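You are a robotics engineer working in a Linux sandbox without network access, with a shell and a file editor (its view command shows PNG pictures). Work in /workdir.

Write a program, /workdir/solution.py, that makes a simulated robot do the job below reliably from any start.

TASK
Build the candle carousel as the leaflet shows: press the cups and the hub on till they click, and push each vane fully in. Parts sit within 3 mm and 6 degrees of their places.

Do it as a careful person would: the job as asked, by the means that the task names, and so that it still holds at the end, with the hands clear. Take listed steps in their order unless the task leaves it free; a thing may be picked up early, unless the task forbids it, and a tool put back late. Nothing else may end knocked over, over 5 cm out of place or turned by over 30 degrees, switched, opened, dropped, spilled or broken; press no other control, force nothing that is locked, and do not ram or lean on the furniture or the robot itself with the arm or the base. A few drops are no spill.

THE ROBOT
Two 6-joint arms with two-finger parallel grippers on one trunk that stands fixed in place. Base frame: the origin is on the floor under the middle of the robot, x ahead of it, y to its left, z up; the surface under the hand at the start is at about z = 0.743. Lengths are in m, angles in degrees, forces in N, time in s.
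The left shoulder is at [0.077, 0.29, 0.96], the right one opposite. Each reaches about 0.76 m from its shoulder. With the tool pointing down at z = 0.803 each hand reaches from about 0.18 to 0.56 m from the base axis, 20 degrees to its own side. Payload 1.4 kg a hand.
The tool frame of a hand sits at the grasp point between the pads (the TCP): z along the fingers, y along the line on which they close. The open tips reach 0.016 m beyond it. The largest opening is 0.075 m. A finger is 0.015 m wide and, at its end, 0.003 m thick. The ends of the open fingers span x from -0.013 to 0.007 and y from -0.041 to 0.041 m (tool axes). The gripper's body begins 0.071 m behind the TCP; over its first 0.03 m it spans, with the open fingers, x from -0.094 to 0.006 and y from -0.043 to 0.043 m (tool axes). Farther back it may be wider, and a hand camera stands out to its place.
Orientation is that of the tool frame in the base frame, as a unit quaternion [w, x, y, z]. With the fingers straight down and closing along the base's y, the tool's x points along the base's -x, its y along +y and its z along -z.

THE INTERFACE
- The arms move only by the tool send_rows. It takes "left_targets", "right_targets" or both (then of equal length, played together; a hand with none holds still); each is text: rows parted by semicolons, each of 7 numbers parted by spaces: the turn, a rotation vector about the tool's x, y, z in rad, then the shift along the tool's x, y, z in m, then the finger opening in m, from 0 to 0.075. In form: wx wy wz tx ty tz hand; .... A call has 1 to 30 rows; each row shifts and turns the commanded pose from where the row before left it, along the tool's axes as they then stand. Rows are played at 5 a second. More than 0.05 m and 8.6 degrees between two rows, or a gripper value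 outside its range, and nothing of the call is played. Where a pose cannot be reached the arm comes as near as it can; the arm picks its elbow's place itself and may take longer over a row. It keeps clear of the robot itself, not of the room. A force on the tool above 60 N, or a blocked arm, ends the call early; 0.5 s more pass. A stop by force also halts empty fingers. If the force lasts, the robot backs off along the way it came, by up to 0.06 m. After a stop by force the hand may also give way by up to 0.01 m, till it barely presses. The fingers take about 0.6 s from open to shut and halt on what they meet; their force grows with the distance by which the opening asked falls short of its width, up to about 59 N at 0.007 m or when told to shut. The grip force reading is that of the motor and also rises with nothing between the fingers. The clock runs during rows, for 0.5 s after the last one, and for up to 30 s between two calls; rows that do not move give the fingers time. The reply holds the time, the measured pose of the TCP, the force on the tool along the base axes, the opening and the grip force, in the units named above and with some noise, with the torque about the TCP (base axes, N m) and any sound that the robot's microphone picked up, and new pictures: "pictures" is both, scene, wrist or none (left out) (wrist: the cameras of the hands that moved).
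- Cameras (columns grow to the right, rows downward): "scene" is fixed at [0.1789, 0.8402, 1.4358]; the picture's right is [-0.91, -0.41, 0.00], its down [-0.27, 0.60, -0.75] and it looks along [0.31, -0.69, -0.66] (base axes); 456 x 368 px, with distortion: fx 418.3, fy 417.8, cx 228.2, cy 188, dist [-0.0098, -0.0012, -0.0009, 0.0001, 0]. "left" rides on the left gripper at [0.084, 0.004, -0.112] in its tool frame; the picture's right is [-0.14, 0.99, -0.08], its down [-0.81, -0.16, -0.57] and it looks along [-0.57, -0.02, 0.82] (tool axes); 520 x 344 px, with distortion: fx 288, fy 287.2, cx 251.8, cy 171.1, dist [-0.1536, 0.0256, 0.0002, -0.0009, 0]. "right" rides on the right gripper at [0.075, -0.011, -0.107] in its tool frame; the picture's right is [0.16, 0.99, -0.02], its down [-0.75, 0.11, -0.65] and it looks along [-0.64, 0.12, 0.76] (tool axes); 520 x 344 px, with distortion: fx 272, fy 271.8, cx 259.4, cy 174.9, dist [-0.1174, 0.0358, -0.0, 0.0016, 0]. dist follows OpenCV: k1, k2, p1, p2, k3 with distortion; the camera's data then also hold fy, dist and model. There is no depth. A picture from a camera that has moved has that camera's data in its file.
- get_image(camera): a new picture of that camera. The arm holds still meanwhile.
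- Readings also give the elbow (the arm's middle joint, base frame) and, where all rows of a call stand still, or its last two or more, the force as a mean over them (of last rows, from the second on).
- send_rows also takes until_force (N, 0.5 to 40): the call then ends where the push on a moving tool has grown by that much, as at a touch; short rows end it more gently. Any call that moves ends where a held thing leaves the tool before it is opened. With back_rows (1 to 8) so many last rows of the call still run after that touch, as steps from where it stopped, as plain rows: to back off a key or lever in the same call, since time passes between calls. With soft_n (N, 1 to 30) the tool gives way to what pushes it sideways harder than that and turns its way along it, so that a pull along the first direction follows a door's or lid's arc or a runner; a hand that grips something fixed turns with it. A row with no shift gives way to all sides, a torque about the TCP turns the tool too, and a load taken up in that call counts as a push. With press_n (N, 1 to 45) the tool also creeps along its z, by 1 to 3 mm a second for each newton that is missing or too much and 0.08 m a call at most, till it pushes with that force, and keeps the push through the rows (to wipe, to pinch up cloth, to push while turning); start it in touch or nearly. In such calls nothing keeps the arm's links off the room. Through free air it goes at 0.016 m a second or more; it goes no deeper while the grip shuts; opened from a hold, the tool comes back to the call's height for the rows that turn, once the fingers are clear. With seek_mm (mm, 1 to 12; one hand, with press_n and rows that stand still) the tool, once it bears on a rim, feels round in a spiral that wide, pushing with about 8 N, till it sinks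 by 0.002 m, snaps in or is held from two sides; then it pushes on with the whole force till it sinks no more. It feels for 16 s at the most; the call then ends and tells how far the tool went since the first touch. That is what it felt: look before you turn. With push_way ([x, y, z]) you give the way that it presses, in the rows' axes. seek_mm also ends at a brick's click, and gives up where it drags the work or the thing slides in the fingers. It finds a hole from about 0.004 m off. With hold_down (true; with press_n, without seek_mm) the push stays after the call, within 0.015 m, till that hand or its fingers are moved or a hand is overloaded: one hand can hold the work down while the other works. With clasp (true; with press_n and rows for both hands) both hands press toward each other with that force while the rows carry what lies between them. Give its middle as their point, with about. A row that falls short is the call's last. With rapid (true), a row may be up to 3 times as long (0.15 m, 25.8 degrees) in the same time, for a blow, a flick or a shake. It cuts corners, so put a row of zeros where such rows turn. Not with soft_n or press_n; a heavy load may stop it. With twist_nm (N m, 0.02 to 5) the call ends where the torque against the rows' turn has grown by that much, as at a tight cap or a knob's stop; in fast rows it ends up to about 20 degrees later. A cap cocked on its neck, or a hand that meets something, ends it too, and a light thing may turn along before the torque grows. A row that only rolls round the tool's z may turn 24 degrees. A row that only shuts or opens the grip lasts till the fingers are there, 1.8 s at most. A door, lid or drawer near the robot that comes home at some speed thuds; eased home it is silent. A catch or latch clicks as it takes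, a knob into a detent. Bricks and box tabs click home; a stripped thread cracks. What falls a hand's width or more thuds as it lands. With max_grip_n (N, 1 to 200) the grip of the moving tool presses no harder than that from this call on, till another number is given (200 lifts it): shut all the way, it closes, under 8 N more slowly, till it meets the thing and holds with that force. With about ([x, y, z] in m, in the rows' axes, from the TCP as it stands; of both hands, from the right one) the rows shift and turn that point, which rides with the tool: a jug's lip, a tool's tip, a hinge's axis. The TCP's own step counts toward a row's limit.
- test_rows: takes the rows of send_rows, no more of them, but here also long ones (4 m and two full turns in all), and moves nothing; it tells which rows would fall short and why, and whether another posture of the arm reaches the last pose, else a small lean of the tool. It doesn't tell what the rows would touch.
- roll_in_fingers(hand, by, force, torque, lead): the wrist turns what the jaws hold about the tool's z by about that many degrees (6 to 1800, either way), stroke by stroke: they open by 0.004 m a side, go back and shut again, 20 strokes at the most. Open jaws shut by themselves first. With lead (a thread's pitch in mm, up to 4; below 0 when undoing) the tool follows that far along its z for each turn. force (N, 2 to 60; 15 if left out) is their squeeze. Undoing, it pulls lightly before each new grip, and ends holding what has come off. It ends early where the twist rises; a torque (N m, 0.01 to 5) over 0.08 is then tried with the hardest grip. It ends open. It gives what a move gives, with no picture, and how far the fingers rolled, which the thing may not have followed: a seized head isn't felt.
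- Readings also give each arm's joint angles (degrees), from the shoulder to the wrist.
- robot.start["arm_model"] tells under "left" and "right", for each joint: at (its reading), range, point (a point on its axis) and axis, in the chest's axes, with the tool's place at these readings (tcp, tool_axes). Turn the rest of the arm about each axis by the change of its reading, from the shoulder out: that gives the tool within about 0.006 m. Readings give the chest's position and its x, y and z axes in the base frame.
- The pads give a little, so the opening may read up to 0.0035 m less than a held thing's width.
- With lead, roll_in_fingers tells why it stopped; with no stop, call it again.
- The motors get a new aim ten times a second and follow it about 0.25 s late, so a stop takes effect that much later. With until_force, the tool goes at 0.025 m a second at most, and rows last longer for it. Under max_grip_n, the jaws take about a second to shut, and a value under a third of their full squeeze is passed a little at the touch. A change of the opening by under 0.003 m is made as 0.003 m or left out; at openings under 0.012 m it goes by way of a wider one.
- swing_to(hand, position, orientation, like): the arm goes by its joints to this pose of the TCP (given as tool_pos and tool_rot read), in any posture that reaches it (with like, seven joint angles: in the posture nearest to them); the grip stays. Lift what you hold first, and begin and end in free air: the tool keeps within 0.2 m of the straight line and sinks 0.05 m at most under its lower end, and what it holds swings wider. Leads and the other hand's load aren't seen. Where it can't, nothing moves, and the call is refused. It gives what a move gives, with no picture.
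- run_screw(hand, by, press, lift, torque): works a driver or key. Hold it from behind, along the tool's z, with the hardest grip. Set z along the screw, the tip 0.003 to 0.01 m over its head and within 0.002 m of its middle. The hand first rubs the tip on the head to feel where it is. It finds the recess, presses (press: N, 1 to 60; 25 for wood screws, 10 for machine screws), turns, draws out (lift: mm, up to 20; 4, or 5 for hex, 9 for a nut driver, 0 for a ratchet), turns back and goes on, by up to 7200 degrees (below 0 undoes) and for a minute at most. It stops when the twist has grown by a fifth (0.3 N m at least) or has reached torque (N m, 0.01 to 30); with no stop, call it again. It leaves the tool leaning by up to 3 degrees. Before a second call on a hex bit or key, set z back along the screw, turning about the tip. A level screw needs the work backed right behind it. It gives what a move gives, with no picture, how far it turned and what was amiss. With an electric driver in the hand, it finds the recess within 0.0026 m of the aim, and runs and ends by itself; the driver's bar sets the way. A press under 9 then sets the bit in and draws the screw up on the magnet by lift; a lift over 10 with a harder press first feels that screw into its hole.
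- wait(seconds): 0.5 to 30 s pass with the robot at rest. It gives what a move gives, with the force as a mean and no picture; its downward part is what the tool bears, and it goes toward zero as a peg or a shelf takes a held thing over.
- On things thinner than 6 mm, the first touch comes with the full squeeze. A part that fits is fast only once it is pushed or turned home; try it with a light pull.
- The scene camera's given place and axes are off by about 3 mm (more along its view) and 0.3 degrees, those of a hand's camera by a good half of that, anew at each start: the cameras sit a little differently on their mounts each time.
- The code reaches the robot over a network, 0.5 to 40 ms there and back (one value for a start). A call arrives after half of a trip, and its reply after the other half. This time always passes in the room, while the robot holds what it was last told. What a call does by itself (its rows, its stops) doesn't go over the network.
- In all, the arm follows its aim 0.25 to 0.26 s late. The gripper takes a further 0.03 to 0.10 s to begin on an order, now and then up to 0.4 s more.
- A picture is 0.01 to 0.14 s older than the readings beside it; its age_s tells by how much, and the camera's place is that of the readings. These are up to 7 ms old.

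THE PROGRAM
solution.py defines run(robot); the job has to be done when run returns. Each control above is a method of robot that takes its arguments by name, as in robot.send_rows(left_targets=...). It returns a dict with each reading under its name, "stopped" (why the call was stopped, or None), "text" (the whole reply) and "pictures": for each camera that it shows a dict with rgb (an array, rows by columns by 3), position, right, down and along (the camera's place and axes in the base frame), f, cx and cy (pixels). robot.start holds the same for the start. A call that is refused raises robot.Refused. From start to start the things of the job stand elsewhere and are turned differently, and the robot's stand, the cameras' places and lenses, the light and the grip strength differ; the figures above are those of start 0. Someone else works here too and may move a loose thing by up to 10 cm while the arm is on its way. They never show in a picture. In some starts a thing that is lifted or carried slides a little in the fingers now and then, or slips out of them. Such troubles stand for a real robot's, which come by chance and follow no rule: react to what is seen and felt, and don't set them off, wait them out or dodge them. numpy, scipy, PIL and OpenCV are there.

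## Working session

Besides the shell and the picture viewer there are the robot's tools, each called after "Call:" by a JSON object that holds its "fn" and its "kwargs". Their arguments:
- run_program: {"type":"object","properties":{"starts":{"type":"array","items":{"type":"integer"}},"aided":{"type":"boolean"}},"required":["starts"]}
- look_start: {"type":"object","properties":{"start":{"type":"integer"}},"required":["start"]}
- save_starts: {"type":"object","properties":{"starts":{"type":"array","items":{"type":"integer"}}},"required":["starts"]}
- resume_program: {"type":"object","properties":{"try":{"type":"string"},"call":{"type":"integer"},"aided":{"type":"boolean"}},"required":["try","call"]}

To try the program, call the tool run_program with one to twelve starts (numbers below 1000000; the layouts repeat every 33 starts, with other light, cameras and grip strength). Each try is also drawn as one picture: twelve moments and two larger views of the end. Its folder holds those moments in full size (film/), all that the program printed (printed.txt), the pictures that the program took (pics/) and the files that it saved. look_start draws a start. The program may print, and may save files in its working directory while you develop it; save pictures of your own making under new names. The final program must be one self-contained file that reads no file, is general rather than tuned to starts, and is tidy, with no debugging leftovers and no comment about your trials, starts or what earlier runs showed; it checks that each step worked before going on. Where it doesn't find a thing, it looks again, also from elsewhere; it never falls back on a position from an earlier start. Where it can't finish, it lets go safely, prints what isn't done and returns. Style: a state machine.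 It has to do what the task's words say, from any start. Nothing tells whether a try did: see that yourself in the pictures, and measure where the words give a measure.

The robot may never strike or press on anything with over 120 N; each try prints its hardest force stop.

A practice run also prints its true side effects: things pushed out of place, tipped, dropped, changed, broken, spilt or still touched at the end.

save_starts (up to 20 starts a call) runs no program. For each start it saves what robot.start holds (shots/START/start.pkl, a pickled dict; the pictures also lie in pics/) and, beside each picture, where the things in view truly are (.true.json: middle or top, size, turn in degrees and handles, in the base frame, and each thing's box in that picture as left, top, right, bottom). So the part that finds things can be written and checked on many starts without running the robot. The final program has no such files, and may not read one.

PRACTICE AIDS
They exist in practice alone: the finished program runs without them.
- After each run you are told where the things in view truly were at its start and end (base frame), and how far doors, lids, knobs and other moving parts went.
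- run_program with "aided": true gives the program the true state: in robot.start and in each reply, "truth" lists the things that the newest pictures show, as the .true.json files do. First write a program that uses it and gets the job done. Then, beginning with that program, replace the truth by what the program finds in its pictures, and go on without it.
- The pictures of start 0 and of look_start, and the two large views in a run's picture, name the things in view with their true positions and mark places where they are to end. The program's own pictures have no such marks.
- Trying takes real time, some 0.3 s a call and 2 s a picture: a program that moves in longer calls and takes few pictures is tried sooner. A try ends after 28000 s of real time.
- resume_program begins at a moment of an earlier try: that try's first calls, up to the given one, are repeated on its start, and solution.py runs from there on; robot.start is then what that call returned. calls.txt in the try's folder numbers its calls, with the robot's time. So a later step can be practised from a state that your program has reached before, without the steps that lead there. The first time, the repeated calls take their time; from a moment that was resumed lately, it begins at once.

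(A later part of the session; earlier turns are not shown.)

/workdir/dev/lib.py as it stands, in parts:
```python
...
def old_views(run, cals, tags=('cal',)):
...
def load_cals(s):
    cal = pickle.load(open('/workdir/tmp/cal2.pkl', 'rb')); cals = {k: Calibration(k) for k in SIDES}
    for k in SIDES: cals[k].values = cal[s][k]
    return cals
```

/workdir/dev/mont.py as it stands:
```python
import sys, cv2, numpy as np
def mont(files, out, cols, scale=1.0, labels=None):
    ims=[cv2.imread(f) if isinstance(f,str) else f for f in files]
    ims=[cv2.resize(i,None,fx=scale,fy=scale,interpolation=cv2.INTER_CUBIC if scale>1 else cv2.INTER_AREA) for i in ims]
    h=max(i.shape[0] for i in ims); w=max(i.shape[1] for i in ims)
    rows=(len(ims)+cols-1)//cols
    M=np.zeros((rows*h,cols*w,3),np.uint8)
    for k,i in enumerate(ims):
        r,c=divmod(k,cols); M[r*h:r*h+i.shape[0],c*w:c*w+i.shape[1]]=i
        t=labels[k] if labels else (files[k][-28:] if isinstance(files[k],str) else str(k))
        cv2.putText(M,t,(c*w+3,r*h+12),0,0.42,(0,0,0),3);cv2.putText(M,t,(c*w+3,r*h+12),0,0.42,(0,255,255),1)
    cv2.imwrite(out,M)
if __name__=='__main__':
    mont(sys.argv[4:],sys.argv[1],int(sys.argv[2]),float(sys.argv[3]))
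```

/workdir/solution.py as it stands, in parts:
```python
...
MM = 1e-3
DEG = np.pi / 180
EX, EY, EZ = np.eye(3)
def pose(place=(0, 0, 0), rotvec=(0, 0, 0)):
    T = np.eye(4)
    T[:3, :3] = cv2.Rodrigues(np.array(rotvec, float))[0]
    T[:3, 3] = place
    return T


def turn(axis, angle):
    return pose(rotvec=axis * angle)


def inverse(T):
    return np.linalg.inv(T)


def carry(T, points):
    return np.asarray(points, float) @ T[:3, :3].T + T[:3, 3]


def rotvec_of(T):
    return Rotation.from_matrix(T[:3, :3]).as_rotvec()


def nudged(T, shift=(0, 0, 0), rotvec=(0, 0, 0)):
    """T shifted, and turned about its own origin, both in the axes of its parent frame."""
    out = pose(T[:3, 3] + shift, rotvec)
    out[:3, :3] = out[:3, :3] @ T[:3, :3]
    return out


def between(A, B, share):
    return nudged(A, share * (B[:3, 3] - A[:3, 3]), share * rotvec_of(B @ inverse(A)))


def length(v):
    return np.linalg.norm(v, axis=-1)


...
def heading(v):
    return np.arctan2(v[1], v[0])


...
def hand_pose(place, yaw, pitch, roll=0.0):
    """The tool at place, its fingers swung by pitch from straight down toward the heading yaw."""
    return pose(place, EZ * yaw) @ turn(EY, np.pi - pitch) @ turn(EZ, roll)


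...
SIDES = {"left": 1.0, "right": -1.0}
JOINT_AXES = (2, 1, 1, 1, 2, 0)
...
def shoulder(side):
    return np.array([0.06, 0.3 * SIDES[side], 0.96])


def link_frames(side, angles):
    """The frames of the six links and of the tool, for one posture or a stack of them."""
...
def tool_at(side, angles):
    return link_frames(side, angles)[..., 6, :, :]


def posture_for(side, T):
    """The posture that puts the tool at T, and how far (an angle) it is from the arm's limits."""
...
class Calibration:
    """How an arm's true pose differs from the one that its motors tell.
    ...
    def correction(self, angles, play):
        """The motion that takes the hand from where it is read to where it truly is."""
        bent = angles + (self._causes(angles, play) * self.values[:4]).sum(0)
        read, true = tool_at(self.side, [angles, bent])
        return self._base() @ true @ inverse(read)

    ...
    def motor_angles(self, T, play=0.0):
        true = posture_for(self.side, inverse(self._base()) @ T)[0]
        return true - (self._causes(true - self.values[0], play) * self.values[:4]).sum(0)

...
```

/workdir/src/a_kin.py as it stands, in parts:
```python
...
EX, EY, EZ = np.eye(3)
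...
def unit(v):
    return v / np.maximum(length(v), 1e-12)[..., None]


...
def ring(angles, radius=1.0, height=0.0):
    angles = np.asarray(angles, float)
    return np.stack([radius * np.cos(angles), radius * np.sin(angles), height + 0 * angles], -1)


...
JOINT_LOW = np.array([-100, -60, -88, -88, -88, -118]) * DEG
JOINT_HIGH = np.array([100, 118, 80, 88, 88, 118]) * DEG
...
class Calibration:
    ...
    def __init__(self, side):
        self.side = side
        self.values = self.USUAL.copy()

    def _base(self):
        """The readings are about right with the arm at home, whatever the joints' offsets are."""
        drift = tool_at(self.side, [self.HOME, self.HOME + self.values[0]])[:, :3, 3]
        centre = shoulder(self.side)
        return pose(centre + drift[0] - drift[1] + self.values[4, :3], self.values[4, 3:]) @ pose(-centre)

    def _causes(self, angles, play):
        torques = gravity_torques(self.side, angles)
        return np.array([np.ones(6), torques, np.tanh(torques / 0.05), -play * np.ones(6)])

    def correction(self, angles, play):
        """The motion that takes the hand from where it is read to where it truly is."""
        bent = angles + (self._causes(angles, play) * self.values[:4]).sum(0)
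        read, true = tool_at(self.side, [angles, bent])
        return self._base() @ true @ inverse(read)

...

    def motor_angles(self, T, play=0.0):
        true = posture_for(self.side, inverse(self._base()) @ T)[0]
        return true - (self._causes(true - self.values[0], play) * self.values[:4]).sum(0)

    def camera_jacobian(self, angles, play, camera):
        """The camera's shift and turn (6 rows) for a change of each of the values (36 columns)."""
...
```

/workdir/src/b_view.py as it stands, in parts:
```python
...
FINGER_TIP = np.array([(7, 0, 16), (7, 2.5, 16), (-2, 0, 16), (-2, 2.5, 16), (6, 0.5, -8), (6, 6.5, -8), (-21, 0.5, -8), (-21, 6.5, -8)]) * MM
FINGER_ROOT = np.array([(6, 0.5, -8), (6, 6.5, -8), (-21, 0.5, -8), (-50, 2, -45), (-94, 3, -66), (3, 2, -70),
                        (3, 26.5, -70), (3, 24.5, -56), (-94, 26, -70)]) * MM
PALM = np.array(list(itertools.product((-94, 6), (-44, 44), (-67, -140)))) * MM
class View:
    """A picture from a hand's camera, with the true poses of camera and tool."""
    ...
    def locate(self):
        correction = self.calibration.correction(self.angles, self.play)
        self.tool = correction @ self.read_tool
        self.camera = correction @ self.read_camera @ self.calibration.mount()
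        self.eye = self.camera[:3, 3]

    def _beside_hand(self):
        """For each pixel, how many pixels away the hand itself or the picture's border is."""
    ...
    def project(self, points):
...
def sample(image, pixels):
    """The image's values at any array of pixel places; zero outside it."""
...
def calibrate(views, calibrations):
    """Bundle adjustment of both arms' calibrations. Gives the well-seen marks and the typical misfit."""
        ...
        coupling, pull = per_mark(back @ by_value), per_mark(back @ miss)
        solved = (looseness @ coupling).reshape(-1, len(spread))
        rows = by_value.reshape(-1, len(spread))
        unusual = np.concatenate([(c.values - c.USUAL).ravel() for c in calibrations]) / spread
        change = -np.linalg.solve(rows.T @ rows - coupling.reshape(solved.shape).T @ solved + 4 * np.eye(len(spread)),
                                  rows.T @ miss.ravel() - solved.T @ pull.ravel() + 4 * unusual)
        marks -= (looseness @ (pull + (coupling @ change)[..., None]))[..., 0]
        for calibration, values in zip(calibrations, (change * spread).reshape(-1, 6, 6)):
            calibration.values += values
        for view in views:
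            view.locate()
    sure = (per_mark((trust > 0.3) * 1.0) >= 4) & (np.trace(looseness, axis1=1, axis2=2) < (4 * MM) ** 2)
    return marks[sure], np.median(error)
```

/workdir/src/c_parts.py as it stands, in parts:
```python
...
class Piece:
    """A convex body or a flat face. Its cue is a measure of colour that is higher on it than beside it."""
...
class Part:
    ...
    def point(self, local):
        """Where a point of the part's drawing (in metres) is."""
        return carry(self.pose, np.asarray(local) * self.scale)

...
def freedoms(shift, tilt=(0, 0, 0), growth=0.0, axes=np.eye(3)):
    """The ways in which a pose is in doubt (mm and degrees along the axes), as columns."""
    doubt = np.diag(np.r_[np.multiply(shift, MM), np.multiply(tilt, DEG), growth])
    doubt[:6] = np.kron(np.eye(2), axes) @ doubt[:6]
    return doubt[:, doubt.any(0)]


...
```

View /workdir/tmp/a.png

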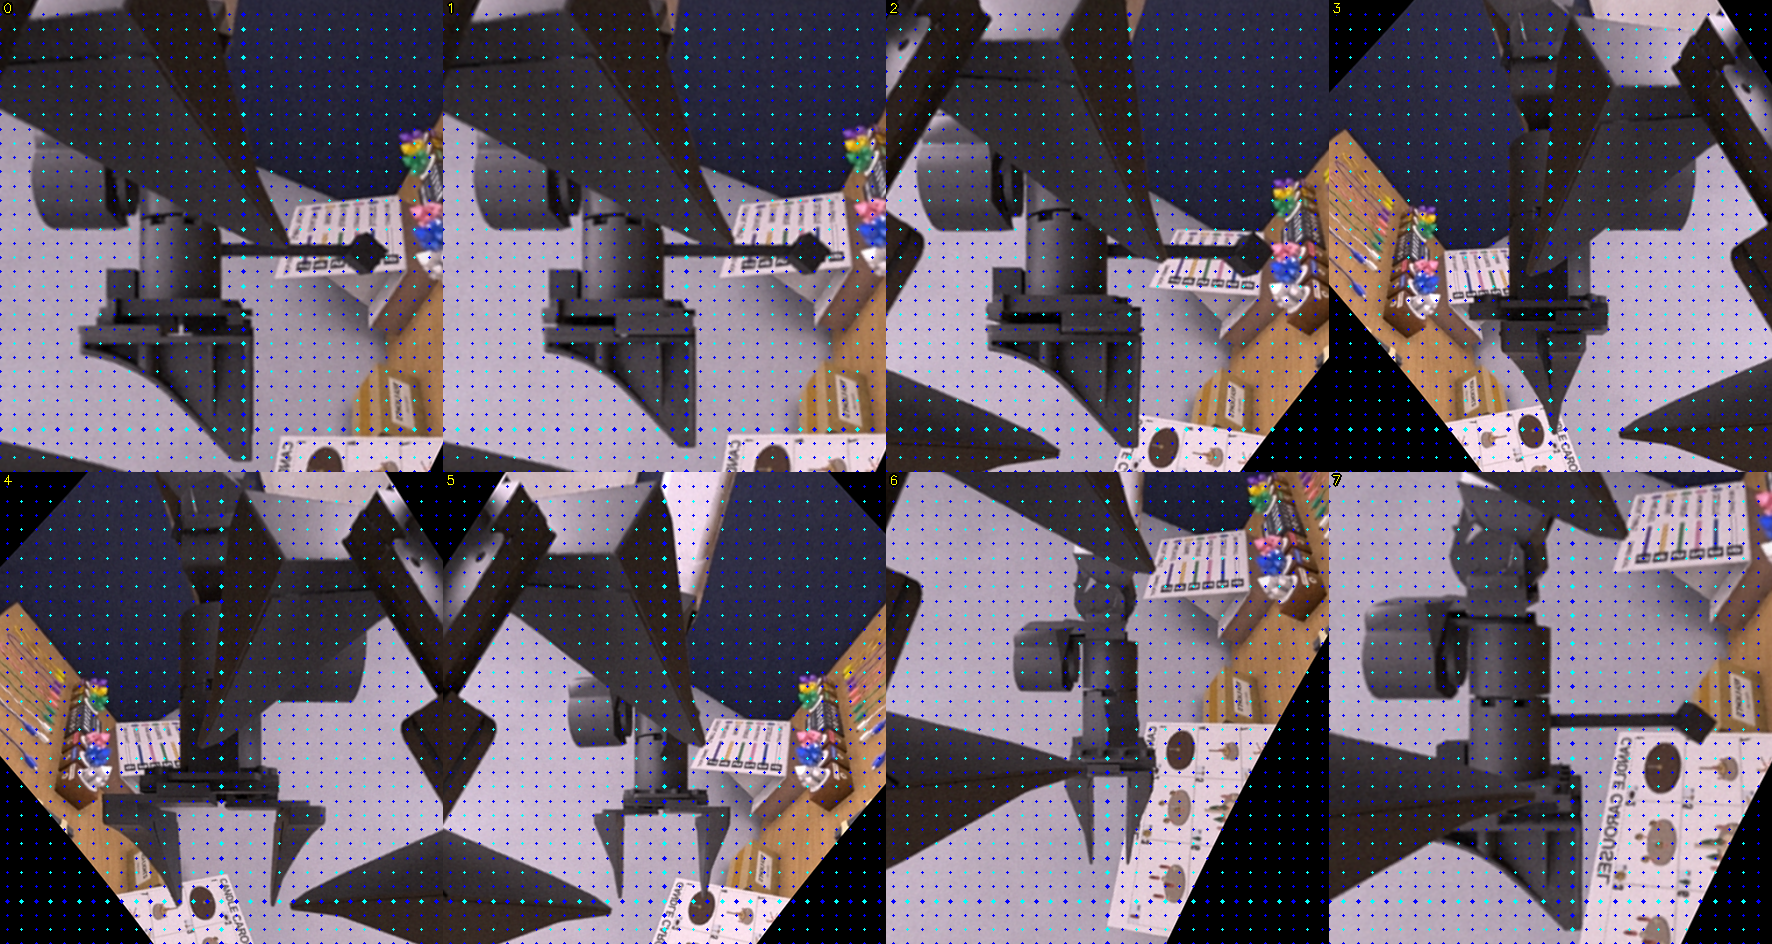

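```bash
cd /workdir && cat > src/d_arm.py <<'EOF'


# ---------------------------------------------------------------------------
# Driving the arms. Poses are true ones; only an arm's aim and read_tool are in the motors' terms.
# ---------------------------------------------------------------------------

STIFFNESS = np.array([80, 80, 80, 10, 10, 10])
FRICTION_LAG = np.array([0.17, 0.35, 0.22, 0.2, 0.22, 0.2]) * DEG
WIDE_OPEN = 0.075


class Setback(Exception):
    """A step did not work; the scene has to be looked at anew."""


class Arm:
    def __init__(self, robot, side, arms):
        self.robot, self.side, self.arms = robot, side, arms
        self.calibration = Calibration(side)
        self.angles, self.play = None, np.zeros(6)
        self._note(robot.start)
        self.aim, self.opening = None, WIDE_OPEN
        self.held, self.hold = None, None
        self.sounds = ""
        picture = robot.start["pictures"][side]
        self.lens = carry(inverse(self.read_tool), picture["position"])

    @property
    def other(self):
        return next(arm for arm in self.arms if arm is not self)

    @property
    def tool(self):
        return self.calibration.correction(self.angles, self.play) @ self.read_tool

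    def _note(self, reply):
        w, x, y, z = reply[self.side + "_tool_rot"]
        self.read_tool = pose(reply[self.side + "_tool_pos"], Rotation.from_quat([x, y, z, w]).as_rotvec())
        before, self.angles = self.angles, posture_for(self.side, self.read_tool)[0]
        if before is not None:
            self.play = np.clip(self.play + (self.angles - before) / (0.135 * DEG), -1, 1)
        self.width = reply[self.side + "_gripper_width"]
        self.force = np.array(reply.get(self.side + "_mean force", reply[self.side + "_contact_force"]))

    def _call(self, name, **arguments):
        try:
            reply = getattr(self.robot, name)(**arguments)
        except self.robot.Refused as refusal:
            self.aim = None
            raise Setback(f"{name} was refused: {refusal}") from refusal
        for arm in self.arms:
            arm._note(reply)
            if arm.held:
                arm.held.pose = arm.tool @ arm.hold
        self.sounds += " ".join(str(value) for key, value in reply.items() if "sound" in key)
        return reply

    def relax(self):
        """Aim at the place where the tool is. This also makes the aim known again after a stop."""
        aim = self.read_tool
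        x, y, z, w = Rotation.from_matrix(aim[:3, :3]).as_quat()
        self._call("swing_to", hand=self.side, position=aim[:3, 3].tolist(), orientation=[w, x, y, z])
        self.aim = aim

    def drive(self, postures, **options):
        """Play motor postures, one a row."""
        if self.aim is None:
            self.relax()
        rows = []
        for goal in tool_at(self.side, postures):
            start, step = self.aim, inverse(self.aim) @ goal
            count = int(max(length(step[:3, 3]) / 0.048, length(rotvec_of(step)) / (8.3 * DEG))) + 1
            for k in range(count):
                before, self.aim = self.aim, between(start, goal, (k + 1) / count)
                step = inverse(before) @ self.aim
                rows.append(" ".join(f"{value:.7f}" for value in (*rotvec_of(step), *step[:3, 3], self.opening)))
        for first in range(0, len(rows), 30):
            reply = self._call("send_rows", **{self.side + "_targets": "; ".join(rows[first:first + 30])}, **options)
            trouble = reply["stopped"] or next((key for key in reply if "out of reach" in key), None)
            if trouble:
                self.aim = self.other.aim = None
                raise Setback(trouble)

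    def stay(self, rows=2, **options):
        if self.aim is None:
            self.relax()
        self.drive([posture_for(self.side, self.aim)[0]] * rows, **options)

    def follow(self, postures, force=np.zeros(3)):
        """Pass through motor postures, leading each joint by what its friction takes."""
        postures = np.array(postures)
        lead = FRICTION_LAG * np.clip(np.diff(postures, axis=0, prepend=[self.angles]) / (0.08 * DEG), -1, 1)
        self.drive(postures + lead + self.bend(force))

    def glide(self, goal, step=12 * MM, force=np.zeros(3)):
        """Move the tool on a straight line."""
        start = self.tool
        count = int(max(length(goal[:3, 3] - start[:3, 3]), 0.15 * length(rotvec_of(goal @ inverse(start)))) / step) + 1
        way = np.sign(self.calibration.motor_angles(goal, self.play) - self.angles)
        self.follow([self.calibration.motor_angles(between(start, goal, (k + 1) / count), way) for k in range(count)], force)

    def settle(self, goal, within=1.0 * MM, tries=5):
        """Bring the tool to the goal more closely than friction lets one move do."""
        for _ in range(tries):
            self.glide(goal)
            if length(self.tool[:3, 3] - goal[:3, 3]) < within:
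                return

    def bend(self, force, point=None):
        """How far beyond their places the joints must aim for the tool to push with this force."""
        frames = link_frames(self.side, self.angles + self.calibration.values[0])
        lever = frames[6, :3, 3] - frames[:6, :3, 3] + (0 if point is None else point - self.tool[:3, 3])
        return np.cross(frames[np.arange(6), :3, JOINT_AXES], lever) @ force / STIFFNESS

    def fingers(self, opening, squeeze=200):
        self.opening = float(np.clip(opening, 0, WIDE_OPEN))
        self.stay(4, max_grip_n=squeeze)

    def look(self):
        self.stay(1)
        return View(self.robot.get_image(camera=self.side)["pictures"][self.side], self)
EOF
cat > dev/hook.py <<'EOF'


import pickle, time
np.set_printoptions(precision=2, suppress=True, linewidth=200)
OUT = open('dev.txt', 'w')
def say(*a): print(*a, file=OUT, flush=True)
VIEWS = []
def pack(v):
    d = dict(v.__dict__); [d.pop(k, None) for k in ('colour', 'free', 'calibration')]; d['side'] = v.calibration.side; return d
_look = Arm.look
def look(self, *a, **k):
    v = _look(self, *a, **k); v.number = len(VIEWS); VIEWS.append(pack(v)); return v
Arm.look = look
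_call = Arm._call
KNOWN = set()
def call(self, name, **a):
    r = _call(self, name, **a); self.reply = r
    odd = {k: v for k, v in r.items() if k not in self.robot.start and 'mean' not in k and 'allow' not in k and k != 'truth'}
    if odd: say('   !!', r['time_s'], odd)
    return r
Arm._call = call
def save(arms, **k): pickle.dump(dict(views=VIEWS, cals={a.side: a.calibration.values for a in arms}, **k), open('dev.pkl', 'wb'))
EOF
cat >> dev/lib.py <<'EOF'
def load(run):
    D = pickle.load(open(f'/workdir/runs/{run}/dev.pkl', 'rb')); cals = {k: Calibration(k) for k in SIDES}
    for k in SIDES: cals[k].values = D['cals'][k].copy()
    class Lazy(dict):
        def __len__(s): return len(D['views'])
        def __missing__(s, i):
            v = View.__new__(View); v.__dict__.update(D['views'][i]); v.calibration = cals[v.side]
            v.colour = cv2.GaussianBlur(v.rgb.astype(np.float32), (0, 0), 0.7); v.locate(); v.free = v._beside_hand(); s[i] = v; return v
    D['calibrations'] = cals
    return Lazy(), D
EOF
cat > dev/e8.py <<'EOF'
def jgo(A, T):
    g = A.calibration.motor_angles(T); n = int(abs(g - A.angles).max() / (4 * DEG)) + 1
    A.follow(np.linspace(A.angles, g, n + 1)[1:])
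def bearing(A, p): return heading(p - shoulder(A.side))
def watch(A, p, dist, pitch):
    T = hand_pose((0, 0, 0), bearing(A, p), pitch * DEG); T[:3, 3] = p - T[:3, :3] @ (A.lens + dist * np.array([-0.4, 0, 0.917])); jgo(A, T); return A.look()
def pick(A, part, h, pitch, depth=0.004):
    G = lambda: hand_pose(part.point((0, 0, h)), bearing(A, part.place), pitch * DEG) @ pose((0, 0, -depth))
    A.opening = 0.06
    jgo(A, nudged(G() @ pose((0, 0, -0.07)), (0, 0, 0.06))); v0 = A.look(); A.glide(G() @ pose((0, 0, -0.06))); v1 = A.look()
    s = fit({part: freedoms((4, 4, 2))}, [v0, v1]); say('pick', part.kind, s, part.place * 1000)
    A.settle(G()); v2 = A.look(); s = fit({part: freedoms((2, 2, 2))}, [v0, v1, v2]); say('  at', s, part.place * 1000, 'err', (A.tool - G())[:3, 3] * 1000)
    A.fingers(0); A.held, A.hold = part, inverse(A.tool) @ part.pose; say('  width', A.width, A.hold[:3, 3] * 1000)
    A.glide(nudged(A.tool, (0, 0, 0.09))); inhand(A)
def inhand(A):
    v = A.look(); h0 = A.hold; s = fit({A.held: freedoms((2, 1, 2), (1, 3, 1), axes=A.tool[:3, :3])}, [v], slack=0)
    A.hold = inverse(A.tool) @ A.held.pose; say('  inhand', v.number, s, A.hold[:3, 3] * 1000, rotvec_of(A.hold @ inverse(h0)) / DEG)
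def place(A, seat, base, rise, offset, forces):
    part = A.held
    def goal(up, off=(0, 0, 0)):
        T = inverse(A.hold); T = turn(EZ, bearing(A, seat()) - heading(T[:3, 2])) @ T
        return nudged(T, seat() + EZ * up + off)
    A.glide(goal(0.09), 0.03); A.settle(goal(rise + 0.008))
    for i in range(2):
        vs = [A.look(), A.other.look()]
        s = fit({part: freedoms((1, 1, 1), (1, 1, 1)), base: freedoms((2, 2, 1), (0, 0, 1))}, vs, slack=1.5 * MM); A.hold = inverse(A.tool) @ part.pose
        say('  hover', vs[0].number, s, (part.place - seat()) * 1000, 'tilt', part.pose[:2, 2] / DEG)
        A.settle(goal(rise + 0.004, np.array(offset) * MM), 0.7 * MM)
    st = lambda tag: say('   ', tag, (part.place - seat()) * 1000, 'tilt', part.pose[:2, 2] / DEG, 'F', A.force, 'w', A.width)
    st('over')
    for up in np.arange(rise + 0.001, -0.001, -0.003): A.glide(goal(up, np.array(offset) * MM)); A.stay(2); st('up %.0f' % (up * 1000))
    a = A.calibration.motor_angles(goal(0, np.array(offset) * MM))
    for f in forces: A.drive([a + A.bend(-EZ * f, part.place)] * 3); st('f %d' % f)
    A.drive([A.angles] * 3); st('relax'); inhand(A); A.other.look(); st('seen')
    A.held = None; A.fingers(A.width + 0.02); A.glide(A.tool @ pose((0, 0, -0.06))); v = A.look()
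    s = fit({part: freedoms((2, 2, 3), (2, 2, 0)), base: freedoms((2, 2, 1), (0, 0, 1))}, [v, A.other.look()], slack=1.5 * MM); st('free %s %d' % (s, v.number))
    A.glide(nudged(A.tool, (0, 0, 0.06)))
def run(robot):
    arms = []; arms += [Arm(robot, s, arms) for s in SIDES]; L, R = arms
    cal = pickle.load(open('/workdir/tmp/cal2.pkl', 'rb'))[0]
    for A in arms: A.calibration.values = cal[A.side]
    k, z = 0.951, 0.743
    try:
        foot = Part('foot', pose((0.483, 0.079, z), EZ * -25 * DEG), k)
        vs = [watch(L, foot.place, 0.3, 15), watch(R, foot.place, 0.36, 35)]
        say(fit({foot: freedoms((4, 4, 2), (0, 0, 2))}, vs), foot.place * 1000)
        stud = min(STUDS * MM, key=lambda s: length(foot.point(s) - (0.3, 0.1, z)))
        watch(R, foot.point(stud) + EZ * 0.02, 0.24, 40)
        cup = Part('cup', pose((0.3, 0.134, z)), k); pick(L, cup, 0.023, 25, 0.011)
        place(L, lambda: foot.point(stud), foot, 0.006, (1.5, 0, 0), (3, 6, 9, 12, 15, 20, 25, 30, 35))
        candle = Part('candle', pose((0.299, 0.369, z)), k); pick(L, candle, 0.045, 25)
        place(L, lambda: cup.point((0, 0, 0.012)), cup, 0.016, (0, 2, 0), (3, 6, 9, 12, 15))
    finally: save(arms)
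EOF
cat src/*.py dev/hook.py dev/e8.py > solution.py
```

```text
(no output)
```

Call:
{"fn": "run_program", "kwargs": {"starts": [0]}}

```text
start 0: the program crashed; ended at 19 s after 18 calls; force stops 0; side effects: none; picture: runs/011_start0/film.png
truly, at the start (base frame, m): carousel foot middle [0.483, 0.079, 0.778], turned -70.0 degrees; carousel spindle middle [0.631, -0.128, 0.84], turned -159.0 degrees; little fir middle [0.321, 0.012, 0.772], turned 152.0 degrees; little fir middle [0.368, -0.139, 0.772], turned -95.0 degrees; little fir middle [0.44, -0.233, 0.772], turned -125.0 degrees; red candle middle [0.299, 0.369, 0.775], turned 165.0 degrees; red candle middle [0.667, 0.072, 0.775], turned 104.0 degrees; red candle middle [0.298, 0.474, 0.775], turned -37.0 degrees; red candle middle [0.322, -0.092, 0.775], turned 118.0 degrees; fan vane middle [0.433, 0.466, 0.758], turned -91.0 degrees; fan vane middle [0.499, 0.465, 0.758], turned -91.0 degrees; fan vane middle [0.565, 0.464, 0.758], turned -91.0 degrees; fan vane middle [0.43, 0.332, 0.758], turned -91.0 degrees; fan vane middle [0.497, 0.331, 0.758], turned -91.0 degrees; fan vane middle [0.563, 0.33, 0.758], turned -91.0 degrees; candle cup middle [0.3, 0.134, 0.756], turned 66.0 degrees
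truly, at the end (base frame, m): carousel foot middle [0.483, 0.079, 0.778], turned -70.0 degrees; carousel spindle middle [0.631, -0.128, 0.84], turned -159.0 degrees; little fir middle [0.321, 0.012, 0.772], turned 152.0 degrees; little fir middle [0.44, -0.233, 0.772], turned -125.0 degrees; red candle middle [0.299, 0.369, 0.775], turned 165.0 degrees; red candle middle [0.667, 0.072, 0.775], turned 104.0 degrees; red candle middle [0.298, 0.474, 0.775], turned -37.0 degrees; red candle middle [0.322, -0.092, 0.775], turned 118.0 degrees; fan vane middle [0.433, 0.466, 0.758], turned -91.0 degrees; fan vane middle [0.499, 0.465, 0.758], turned -91.0 degrees; fan vane middle [0.565, 0.464, 0.758], turned -91.0 degrees; fan vane middle [0.43, 0.332, 0.758], turned -91.0 degrees; fan vane middle [0.497, 0.331, 0.758], turned -91.0 degrees; fan vane middle [0.563, 0.33, 0.758], turned -91.0 degrees; candle cup middle [0.3, 0.134, 0.756], turned 66.0 degrees; candle cup middle [0.348, -0.038, 0.756], turned 31.0 degrees
Traceback (most recent call last):
  File "solution.py", line 797, in run
    cup = Part('cup', pose((0.3, 0.134, z)), k); pick(L, cup, 0.023, 25, 0.011)
                                                 ~~~~^^^^^^^^^^^^^^^^^^^^^^^^^^
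  File "solution.py", line 760, in pick
    A.settle(G()); v2 = A.look(); s = fit({part: freedoms((2, 2, 2))}, [v0, v1, v2]); say('  at', s, part.place * 1000, 'err', (A.tool - G())[:3, 3] * 1000)
    ~~~~~~~~^^^^^
  File "solution.py", line 710, in settle
    self.glide(goal)
    ~~~~~~~~~~^^^^^^
  File "solution.py", line 705, in glide
    self.follow([self.calibration.motor_angles(between(start, goal, (k + 1) / count), way) for k in range(count)], force)
    ~~~~~~~~~~~^^^^^^^^^^^^^^^^^^^^^^^^^^^^^^^^^^^^^^^^^^^^^^^^^^^^^^^^^^^^^^^^^^^^^^^^^^^^^^^^^^^^^^^^^^^^^^^^^^^^^^^^^^
  File "solution.py", line 698, in follow
    self.drive(postures + lead + self.bend(force))
    ~~~~~~~~~~^^^^^^^^^^^^^^^^^^^^^^^^^^^^^^^^^^^^
  File "solution.py", line 687, in drive
    raise Setback(trouble)
<run_path>.Setback: left hand out of reach, approached as far as the arm can
```

```bash
cd /workdir && cat runs/011_start0/dev.txt; tail -4 runs/011_start0/calls.txt | cut -c1-300
```

```text
[np.float64(0.7118809203112635)] [479.33  79.02 738.08]
pick cup [np.float64(0.6122266665288494)] [293.65 131.93 739.92]
   !! 19.4 {'left hand out of reach, approached as far as the arm can': 'row 5 (row 5: the arm would meet the other arm; short by 0.004 m and 0.0 degrees)'}
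15 17.0 s send_rows
16 17.8 s send_rows
17 17.8 s get_image
18 19.4 s send_rows
```

View /workdir/runs/011_start0/film.png

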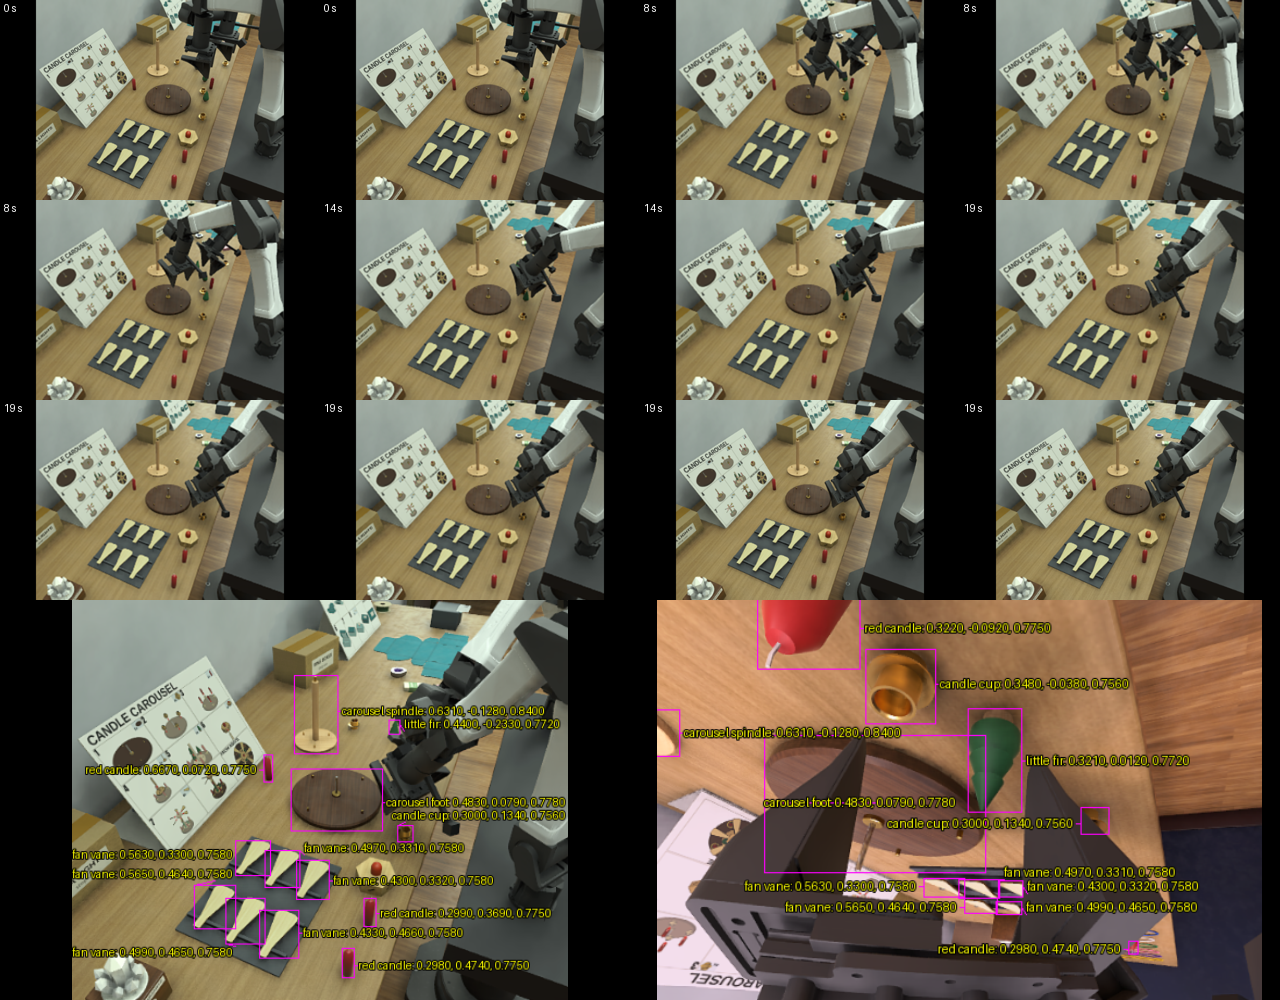

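```bash
cd /workdir && python3 - <<'EOF'
s=open('src/a_kin.py').read()
s=s.replace('''    def motor_angles(self, T, play=0.0):
        true = posture_for(self.side, inverse(self._base()) @ T)[0]
        return true - (self._causes(true - self.values[0], play) * self.values[:4]).sum(0)
''','''    def posture(self, T):
        """The true posture for a true pose of the tool, and how far it is from the arm's limits."""
        true, margin = posture_for(self.side, inverse(self.base) @ T)
        read = true - self.values[0]
        return true, min(margin, (read - JOINT_LOW).min(), (JOINT_HIGH - read).min())

    def frames(self, postures):
        return self.base @ link_frames(self.side, postures)

    def motor_angles(self, posture, play):
        return posture - (self._causes(posture - self.values[0], play) * self.values[:4]).sum(0)
''')
s=s.replace('''        self.values = self.USUAL.copy()

    def _base(self):
        """The readings are about right with the arm at home, whatever the joints' offsets are."""
        drift = tool_at(self.side, [self.HOME, self.HOME + self.values[0]])[:, :3, 3]
        centre = shoulder(self.side)
        return pose(centre + drift[0] - drift[1] + self.values[4, :3], self.values[4, 3:]) @ pose(-centre)
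''','''        self.adopt(self.USUAL)

    def adopt(self, values):
        """The readings are about right with the arm at home, whatever the joints' offsets are."""
        self.values = values
        drift = tool_at(self.side, [self.HOME, self.HOME + values[0]])[:, :3, 3]
        centre = shoulder(self.side)
        self.base = pose(centre + drift[0] - drift[1] + values[4, :3], values[4, 3:]) @ pose(-centre)
''').replace('self._base()','self.base')
open('src/a_kin.py','w').write(s)
s=open('src/b_view.py').read()
s=s.replace('calibration.values += values','calibration.adopt(calibration.values + values)')
open('src/b_view.py','w').write(s)
s=open('dev/lib.py').read()
s=s.replace('cals[k].values = cal[s][k]','cals[k].adopt(cal[s][k])').replace("cals[k].values = D['cals'][k].copy()","cals[k].adopt(D['cals'][k])")
open('dev/lib.py','w').write(s)
s=open('src/d_arm.py').read()
a=s.index('    def follow('); b=s.index('    def settle(')
s=s[:a]+'''    def follow(self, postures, force=np.zeros(3)):
        """Pass through true postures, leading each joint by what its friction takes."""
        ways = np.clip(np.diff(postures, axis=0, prepend=[self.posture]) / (0.08 * DEG), -1, 1)
        motors = [self.calibration.motor_angles(posture, way) for posture, way in zip(postures, ways)]
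        self.drive(motors + FRICTION_LAG * ways + self.bend(force))

    def glide(self, goal, step=12 * MM, force=np.zeros(3)):
        """Move the tool on a straight line."""
        self.follow([self.calibration.posture(T)[0] for T in line(self.tool, goal, step)[1:]], force)

'''+s[b:]
s=s.replace('''    def _note(self, reply):''','''    @property
    def posture(self):
        return self.calibration.posture(self.tool)[0]

    def bearing(self, place):
        return heading(place - shoulder(self.side))

    def reaches(self, *poses):
        return all(self.calibration.posture(T)[1] > 2 * DEG for T in poses)

    def balls(self, width):
        """Balls that cover the arm: the link, centre and radius of each."""
        camera = self.lens + (0.006, 0, -0.012)
        groups = [(6, (FINGER_SKIN + EY * width / 2) * (1, way, 1), 0.5) for way in (1, -1)]
        groups += [(6, [camera], 20), (6, np.linspace((-0.015, 0, -0.125), camera, 12), 7)] + LINK_BALLS
        return [np.concatenate(column) for column in zip(*[
            (np.full(len(centres), link), centres, np.full(len(centres), radius * MM)) for link, centres, radius in groups])]

    def hides(self, points, eye):
        if length(carry(self.tool, self.lens) - eye) < 0.02:
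            return np.zeros(len(points), bool)
        return hand_hides(self.tool, self.width, points, eye)

    def _note(self, reply):''')
s=s.replace('''

class Setback''','''
HAND_PIECES = [Piece(corners / MM) for corners in (FINGER_TIP, FINGER_ROOT, PALM)]
FINGER_SKIN = np.r_[FINGER_TIP, HAND_PIECES[0].skin(5 * MM), HAND_PIECES[1].skin(9 * MM)]
LINK_BALLS = [(6, np.mgrid[-86:0:12, -36:37:12, -79:-78].reshape(3, -1).T * MM, 14),
              (6, np.linspace((-44, 0, -105), (-44, 0, -190), 6) * MM, 32), (6, [(-0.08, 0, -0.1)], 20),
              (3, np.linspace((74, 0, 45), (74, 0, 80), 3) * MM, 40), (3, np.linspace((0, 0, 0), (50, 0, 50), 3) * MM, 40),
              (2, np.linspace((0, 0, 45), (245, 0, 60), 9) * MM, 40)]


def hand_hides(tool, width, points, eye):
    points, eye = carry(inverse(tool), points), carry(inverse(tool), eye)
    hidden = HAND_PIECES[2].hides(points, eye)
    for piece, way in itertools.product(HAND_PIECES[:2], (1, -1)):
        hidden |= piece.hides(points * (1, way, 1) - EY * width / 2, eye * (1, way, 1) - EY * width / 2)
    return hidden


def line(start, goal, step):
    count = int(max(length(goal[:3, 3] - start[:3, 3]), 0.15 * length(rotvec_of(goal @ inverse(start)))) / step) + 1
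    return [between(start, goal, k / count) for k in range(count + 1)]


class Setback''',1).replace('WIDE_OPEN = 0.075\n\nHAND','WIDE_OPEN = 0.075\nHAND')
open('src/d_arm.py','w').write(s)
EOF
cat > src/e_plan.py <<'EOF'


# ---------------------------------------------------------------------------
# Finding free ways for an arm.
# ---------------------------------------------------------------------------

TRUNK_FRONT = 0.125
ARM_GAP = 22 * MM
ROOMY = 25 * MM


class Space:
    """The room that one arm has, with given finger width and load, among things and the other arm."""

    def __init__(self, arm, table, things, other_posture=None):
        self.arm, self.table = arm, table
        self.clouds = [(cKDTree(things), 0.0)]
        if other_posture is not None:
            links, centres, radii = arm.other.balls(arm.other.width)
            frames = arm.other.calibration.frames(other_posture)[links]
            centres = np.einsum("nij,nj->ni", frames[:, :3, :3], centres) + frames[:, :3, 3]
            self.clouds += [(cKDTree(centres[radii == radius]), radius + ARM_GAP) for radius in set(radii)]
        self.load(max(arm.width, arm.opening), arm.held, arm.hold)

    def load(self, width, part=None, hold=None):
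        self.links, self.centres, self.radii = self.arm.balls(width)
        if part:
            skin = carry(hold, SKINS[part.kind][::len(SKINS[part.kind]) // 250] * part.scale)
            self.links, self.radii = np.r_[self.links, [6] * len(skin)], np.r_[self.radii, [0] * len(skin)]
            self.centres = np.r_[self.centres, skin]
        return self

    def gaps(self, postures, enough=ROOMY):
        """How far the arm is from touching anything in each posture, as far as that is less than enough."""
        frames = self.arm.calibration.frames(postures)[:, self.links]
        centres = np.einsum("pnij,nj->pni", frames[..., :3, :3], self.centres) + frames[..., :3, 3]
        gaps = np.minimum(centres[..., 2] - self.table, centres[..., 0] - TRUNK_FRONT)
        for (tree, extra), chosen in itertools.product(self.clouds, (self.radii < 5 * MM, self.radii >= 5 * MM)):
            bound = enough + extra + self.radii[chosen].max()
            near = chosen & ((centres > tree.mins - bound) & (centres < tree.maxes + bound)).all(2)
            gaps[near] = np.minimum(gaps[near], tree.query(centres[near], distance_upper_bound=bound)[0] - extra)
        return np.minimum((gaps - self.radii).min(1), enough)

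    def gap(self, *poses, enough=ROOMY):
        if not self.arm.reaches(*poses):
            return -1.0
        return self.gaps([self.arm.calibration.posture(T)[0] for T in poses], enough).min()

    def route(self, start, goal):
        """Postures, one a row, that lead from start to goal; near both, the way may be as narrow as it is there."""
        def distance(a, b):
            return length((a - b) * (0.45, 0.45, 0.35, 0.22, 0.17, 0.12))

        def steps(a, b, stride):
            return np.linspace(a, b, int(distance(a, b) / stride) + 2)[1:]

        def free(a, b):
            postures = steps(a, b, 0.02)
            need = np.minimum(np.minimum(ends[0] + 0.15 * distance(postures, start), ends[1] + 0.15 * distance(postures, goal)), ROOMY)
            return all((self.gaps(postures[k::4]) > need[k::4] - 2 * MM).all() for k in (2, 0, 3, 1) if k < len(postures))

        def raised(posture, height):
            T = nudged(self.arm.calibration.frames(posture)[6], EZ * height)
            return self.arm.calibration.posture(nudged(T, ring(posture[0], -0.5 * height)))[0]

        ends = self.gaps([start, goal])
        random = np.random.default_rng(0)
        trees = [[[start]], [[goal]]]
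        if free(start, goal):
            return steps(start, goal, 0.03)
        for n in range(300):
            mine, theirs = trees[n % 2], trees[1 - n % 2]
            branch = mine[-1] if n < 10 else mine[random.integers(len(mine))]
            via = raised(branch[-1], 0.05) + (n >= 10) * random.normal(0, (15, 10, 10, 15, 12, 15)) * DEG * random.random()
            if self.arm.reaches(self.arm.calibration.frames(via)[6]) and free(branch[-1], via):
                mine.append(branch + [via])
                for rest in sorted(theirs, key=lambda way: distance(way[-1], via))[:6]:
                    if free(via, rest[-1]):
                        way = (mine[-1] + rest[::-1])[::-1 if n % 2 else 1]
                        return np.concatenate([steps(a, b, 0.03) for a, b in zip(way, way[1:])])
        raise Setback(f"no free way for the {self.arm.side} arm")
EOF
cat > dev/e9.py <<'EOF'
SURVEY = [(-45, .30, 1.02, 5, 0, 0), (-40, .42, 1.03, 5, 15, -35), (-25, .30, 0.97, 25, -20, 30), (-35, .28, 1.00, -20, 0, 10), (-15, .40, 1.04, -5, -15, 60),
          (-5, .26, 1.08, 10, 25, -10), (0, .30, 0.93, 20, 0, 0), (5, .42, 1.03, 0, 10, -65), (15, .28, 1.00, -20, -15, -20),
          (25, .40, 1.04, 15, -30, 20), (40, .30, 1.00, 0, 10, 15), (35, .28, 1.05, 20, -25, 50)]
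def run(robot):
    arms = []; arms += [Arm(robot, s, arms) for s in SIDES]; L, R = arms
    def go(A, T): A.follow(Space(A, 0.86, np.zeros((1, 3)), A.other.posture).route(A.posture, A.calibration.posture(T)[0]))
    try:
        for A in arms:
            g = SIDES[A.side]
            if A is L: go(R, hand_pose((0.3, -0.45, 1.02), -30 * DEG, 10 * DEG))
            for b, r, z, p, s, roll in SURVEY[::int(g)]:
                T = hand_pose(shoulder(A.side) * (1, 1, 0) + ring(g * b * DEG, r, z), g * b * DEG, p * DEG) @ turn(EX, -g * s * DEG) @ turn(EZ, g * roll * DEG)
                if not A.reaches(T): say('skip', A.side, b, A.calibration.posture(T)[0] / DEG); continue
                go(A, T); A.look()
    finally: save(arms)
EOF
cat src/*.py dev/hook.py dev/e9.py > solution.py
cd dev && python3 - <<'EOF'
from lib import *
exec(open('e9.py').read())
for b, r, z, p, s, roll in SURVEY:
    g=1; T = hand_pose(shoulder('left') * (1, 1, 0) + ring(g * b * DEG, r, z), g * b * DEG, p * DEG) @ turn(EX, -g * s * DEG) @ turn(EZ, g * roll * DEG)
    a,m=posture_for('left',T); e=carry(T,(.082,0,-.11)); d=T[:3,:3]@[-.45,0,.89]; print(a/DEG,'%.1f'%(m/DEG),e,e+d*(0.743-e[2])/d[2])
print(len(FINGER_SKIN))
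EOF
```

```text
[-45.    11.96  -8.46  81.5    0.     0.  ] 6.5 [0.21 0.15 1.12] [ 0.37 -0.01  0.74]
[-42.42  53.01 -76.24 108.88  15.2  -37.5 ] -20.9 [0.28 0.02 1.12] [0.59 0.06 0.74]
[-17.23  -6.89  24.98  49.73 -23.11  37.66] 38.3 [0.27 0.29 1.02] [ 0.48 -0.11  0.74]
[-36.16  29.93 -21.22 101.28  -0.4    8.91] -13.3 [0.27 0.17 1.13] [0.28 0.12 0.74]
[-14.18  52.79 -76.24 118.67 -14.93  60.84] -30.7 [0.44 0.3  1.13] [ 0.44 -0.01  0.74]
[-17.93   4.91 -12.04  93.36  26.56 -24.26] -5.4 [0.22 0.23 1.16] [0.59 0.47 0.74]
[ 0.   -1.62 27.51 44.1   0.   -0.  ] 43.9 [0.25 0.3  1.01] [0.52 0.3  0.74]
[  6.36  53.05 -76.24 112.95  10.   -63.62] -24.9 [0.45 0.24 1.13] [0.52 0.51 0.74]
[ 23.79  30.17 -19.49 101.28 -11.85 -11.57] -13.3 [0.3  0.37 1.13] [0.34 0.34 0.74]
[ 34.93  31.38 -37.26  86.73 -32.08  31.33] 1.3 [0.3 0.5 1.1] [0.8  0.33 0.74]
[33.32 16.54 -7.94 82.58  9.93  8.22] 5.4 [0.23 0.44 1.11] [0.35 0.57 0.74]
[ 44.03  -6.71   5.83  75.14 -27.78  59.59] 12.9 [0.17 0.5  1.1 ] [0.72 0.31 0.74]
280
```

```bash
cd /workdir/dev && cat > design.py <<'EOF'
from lib import *
cals={k:Calibration(k) for k in SIDES}; V=old_views('007_start0',cals)[::3]
marks,e=calibrate(V,list(cals.values())); marks=marks[(marks[:,2]>0.7)&(marks[:,1]>-0.25)][::2]; print(len(marks),e)
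c=Calibration('left'); v0=[v for v in V if v.side=='left' and v.width>0.07][0]; M=pose((0.082,0,-0.11))@turn(EY,-37*DEG)@turn(EZ,90*DEG)
v=copy.copy(v0); v.tool=np.eye(4); v.camera=M; v.eye=M[:3,3]; v.focal=np.array([310.,310]); v.free=v._beside_hand()
rng=np.random.default_rng(1); C=[]
G=np.mgrid[0.22:0.8:0.05,-0.1:0.68:0.05,0.76:0.77].reshape(3,-1).T
body=np.r_[[(0,.04,.016),(0,-.04,.016),(-.094,.06,-.066),(-.094,-.06,-.066),(.1,0,-.11),(.086,0,-.1)]]
while len(C)<1500:
    a=np.round(rng.uniform([-55,-30,-50,0,-40,-80],[55,45,50,80,40,80])/5)*5*DEG; T=tool_at('left',a); P=carry(T,body)
    if not (((P[:,2]>1.01)|((P[:,0]<0.39)&(P[:,2]>0.88)))&(P[:,0]>0.17)&(P[:,0]<0.56)&(P[:,1]>-0.05)).all(): continue
    v.camera=T@M; v.eye=v.camera[:3,3]
    cov=(sample(v.free,v.project(G))>12)*np.minimum(0.4/length(G-v.eye),1)**1.5*np.sqrt(unit(v.eye-G)[:,2])
    if cov.sum()<12: continue
    seen=(sample(v.free,v.project(marks))>10)*(rng.random(len(marks))<0.5)
    sight=marks-v.eye; loc=sight@v.camera[:3,:3]; d=np.maximum(loc[:,2:],.03)
    bm=np.concatenate([np.eye(2)/d[...,None],-(loc[:,:2]/d**2)[...,None]],2)@v.camera[:3,:3].T*(300*seen)[:,None,None]
    tw=np.concatenate([-bm,np.cross(bm,sight[:,None])],2)
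    bv=tw@(c.camera_jacobian(a,rng.choice([-1,1],6),v.camera)*c.SPREAD.ravel())
    C.append((a,cov,bm.transpose(0,2,1)@bm,bm.transpose(0,2,1)@bv,np.einsum('nij,nik->jk',bv,bv)))
W=[]
for p,y,pt,ro in [((.45,0,.8),-40,30,0),((.5,.05,1.),-30,50,0),((.5,.35,.77),0,0,90),((.45,.1,.97),-30,35,60),((.68,.1,.79),-15,50,0)]:
    T=hand_pose(p,y*DEG,pt*DEG,ro*DEG); W.append(c.camera_jacobian(posture_for('left',T)[0],1,T)*c.SPREAD.ravel()*np.r_[[1/(3*MM)]*3,[1/(0.2*DEG)]*3][:,None])
W=np.concatenate(W)
def cost(S):
    cov,U,X,H=[sum(C[i][k] for i in S) for k in (1,2,3,4)]
    I=H-X.reshape(-1,36).T@(np.linalg.inv(U+30*np.eye(3))@X).reshape(-1,36)+np.eye(36)
    return np.trace(W@np.linalg.solve(I,W.T))/len(W)+2*np.mean(1/(0.3+cov)**2)*3
S=list(rng.choice(len(C),13,replace=False)); b=cost(S)
for it in range(25000):
    T=list(S); T[rng.integers(13)]=rng.integers(len(C))
    A=np.array([C[i][0] for i in T]); D=abs(A[:,None]-A).max(2)+np.eye(13)
    if D.min()<20*DEG: continue
    x=cost(T)
    if x<b: S,b=T,x
print(b); A=np.array(sorted([tuple(np.round(C[i][0]/DEG).astype(int).tolist()) for i in S])); print(A.tolist())
print(tool_at('left',A*DEG)[:,:3,3].T); print(sum(C[i][1] for i in S).reshape(12,-1).round(1)[::2,::2])
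EOF
python3 design.py
```

```text
106 0.6931359004492119
2.259027907951317
[[-50, 30, -20, 80, 35, -70], [-45, 25, -5, 65, 10, 20], [-35, 5, 5, 70, -5, -10], [-35, 5, 20, 65, 20, -70], [-30, -15, 20, 70, 25, -70], [-5, 0, 20, 75, 30, 35], [0, -20, 30, 70, -35, -75], [0, 5, 0, 70, -10, 10], [10, -20, 15, 75, 0, 55], [25, -20, 30, 65, -20, 75], [30, -10, 45, 20, 10, -45], [40, 0, 5, 80, -25, -15], [50, 10, 0, 70, -35, 50]]
[[0.36 0.35 0.29 0.3  0.29 0.29 0.26 0.37 0.28 0.28 0.34 0.3  0.32]
 [0.04 0.08 0.11 0.16 0.2  0.39 0.17 0.28 0.37 0.38 0.46 0.4  0.51]
 [0.97 0.93 1.   0.93 1.02 1.   1.04 1.02 1.05 0.99 0.91 1.04 1.01]]
[[2.  2.2 2.2 2.6 1.9 2.8 2.9 2.4]
 [1.4 3.5 4.  3.3 3.4 3.4 3.8 3.1]
 [1.3 3.  4.3 4.1 7.  4.5 3.3 2.4]
 [3.  3.2 4.9 4.3 6.3 5.5 4.1 2.8]
 [2.2 2.8 4.3 4.4 4.3 3.7 4.1 3.1]
 [1.7 2.3 3.2 2.6 2.1 2.4 2.9 2.8]]
```

```bash
cd /workdir && cat > dev/e9.py <<'EOF'
SURVEY = np.array([(-35, 5, 5, 70, -5, -10), (-45, 25, -5, 65, 10, 20), (-50, 30, -20, 76, 35, -70), (-35, 5, 20, 65, 20, -70),
                   (-30, -15, 20, 70, 25, -70), (0, -20, 30, 70, -35, -75), (0, 5, 0, 70, -10, 10), (-5, 0, 20, 75, 30, 35),
                   (10, -20, 15, 75, 0, 55), (25, -20, 30, 65, -20, 75), (50, 10, 0, 70, -35, 50), (40, 0, 5, 76, -25, -15),
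                   (30, -10, 45, 20, 10, -45)]) * DEG
def run(robot):
    arms = []; arms += [Arm(robot, s, arms) for s in SIDES]; L, R = arms
    def go(A, q):
        g = SIDES[A.side]; A.follow(Space(A, 0.83, np.zeros((1, 3)), A.other.posture).route(A.posture, q * (g, 1, 1, 1, g, g)))
    try:
        go(R, np.array([20, -15, 15, 65, 0, 0]) * DEG)
        for A in arms:
            for q in SURVEY[::int(SIDES[A.side])]: go(A, q); A.look()
    finally: save(arms)
EOF
cat src/*.py dev/hook.py dev/e9.py > solution.py
```

```text
(no output)
```

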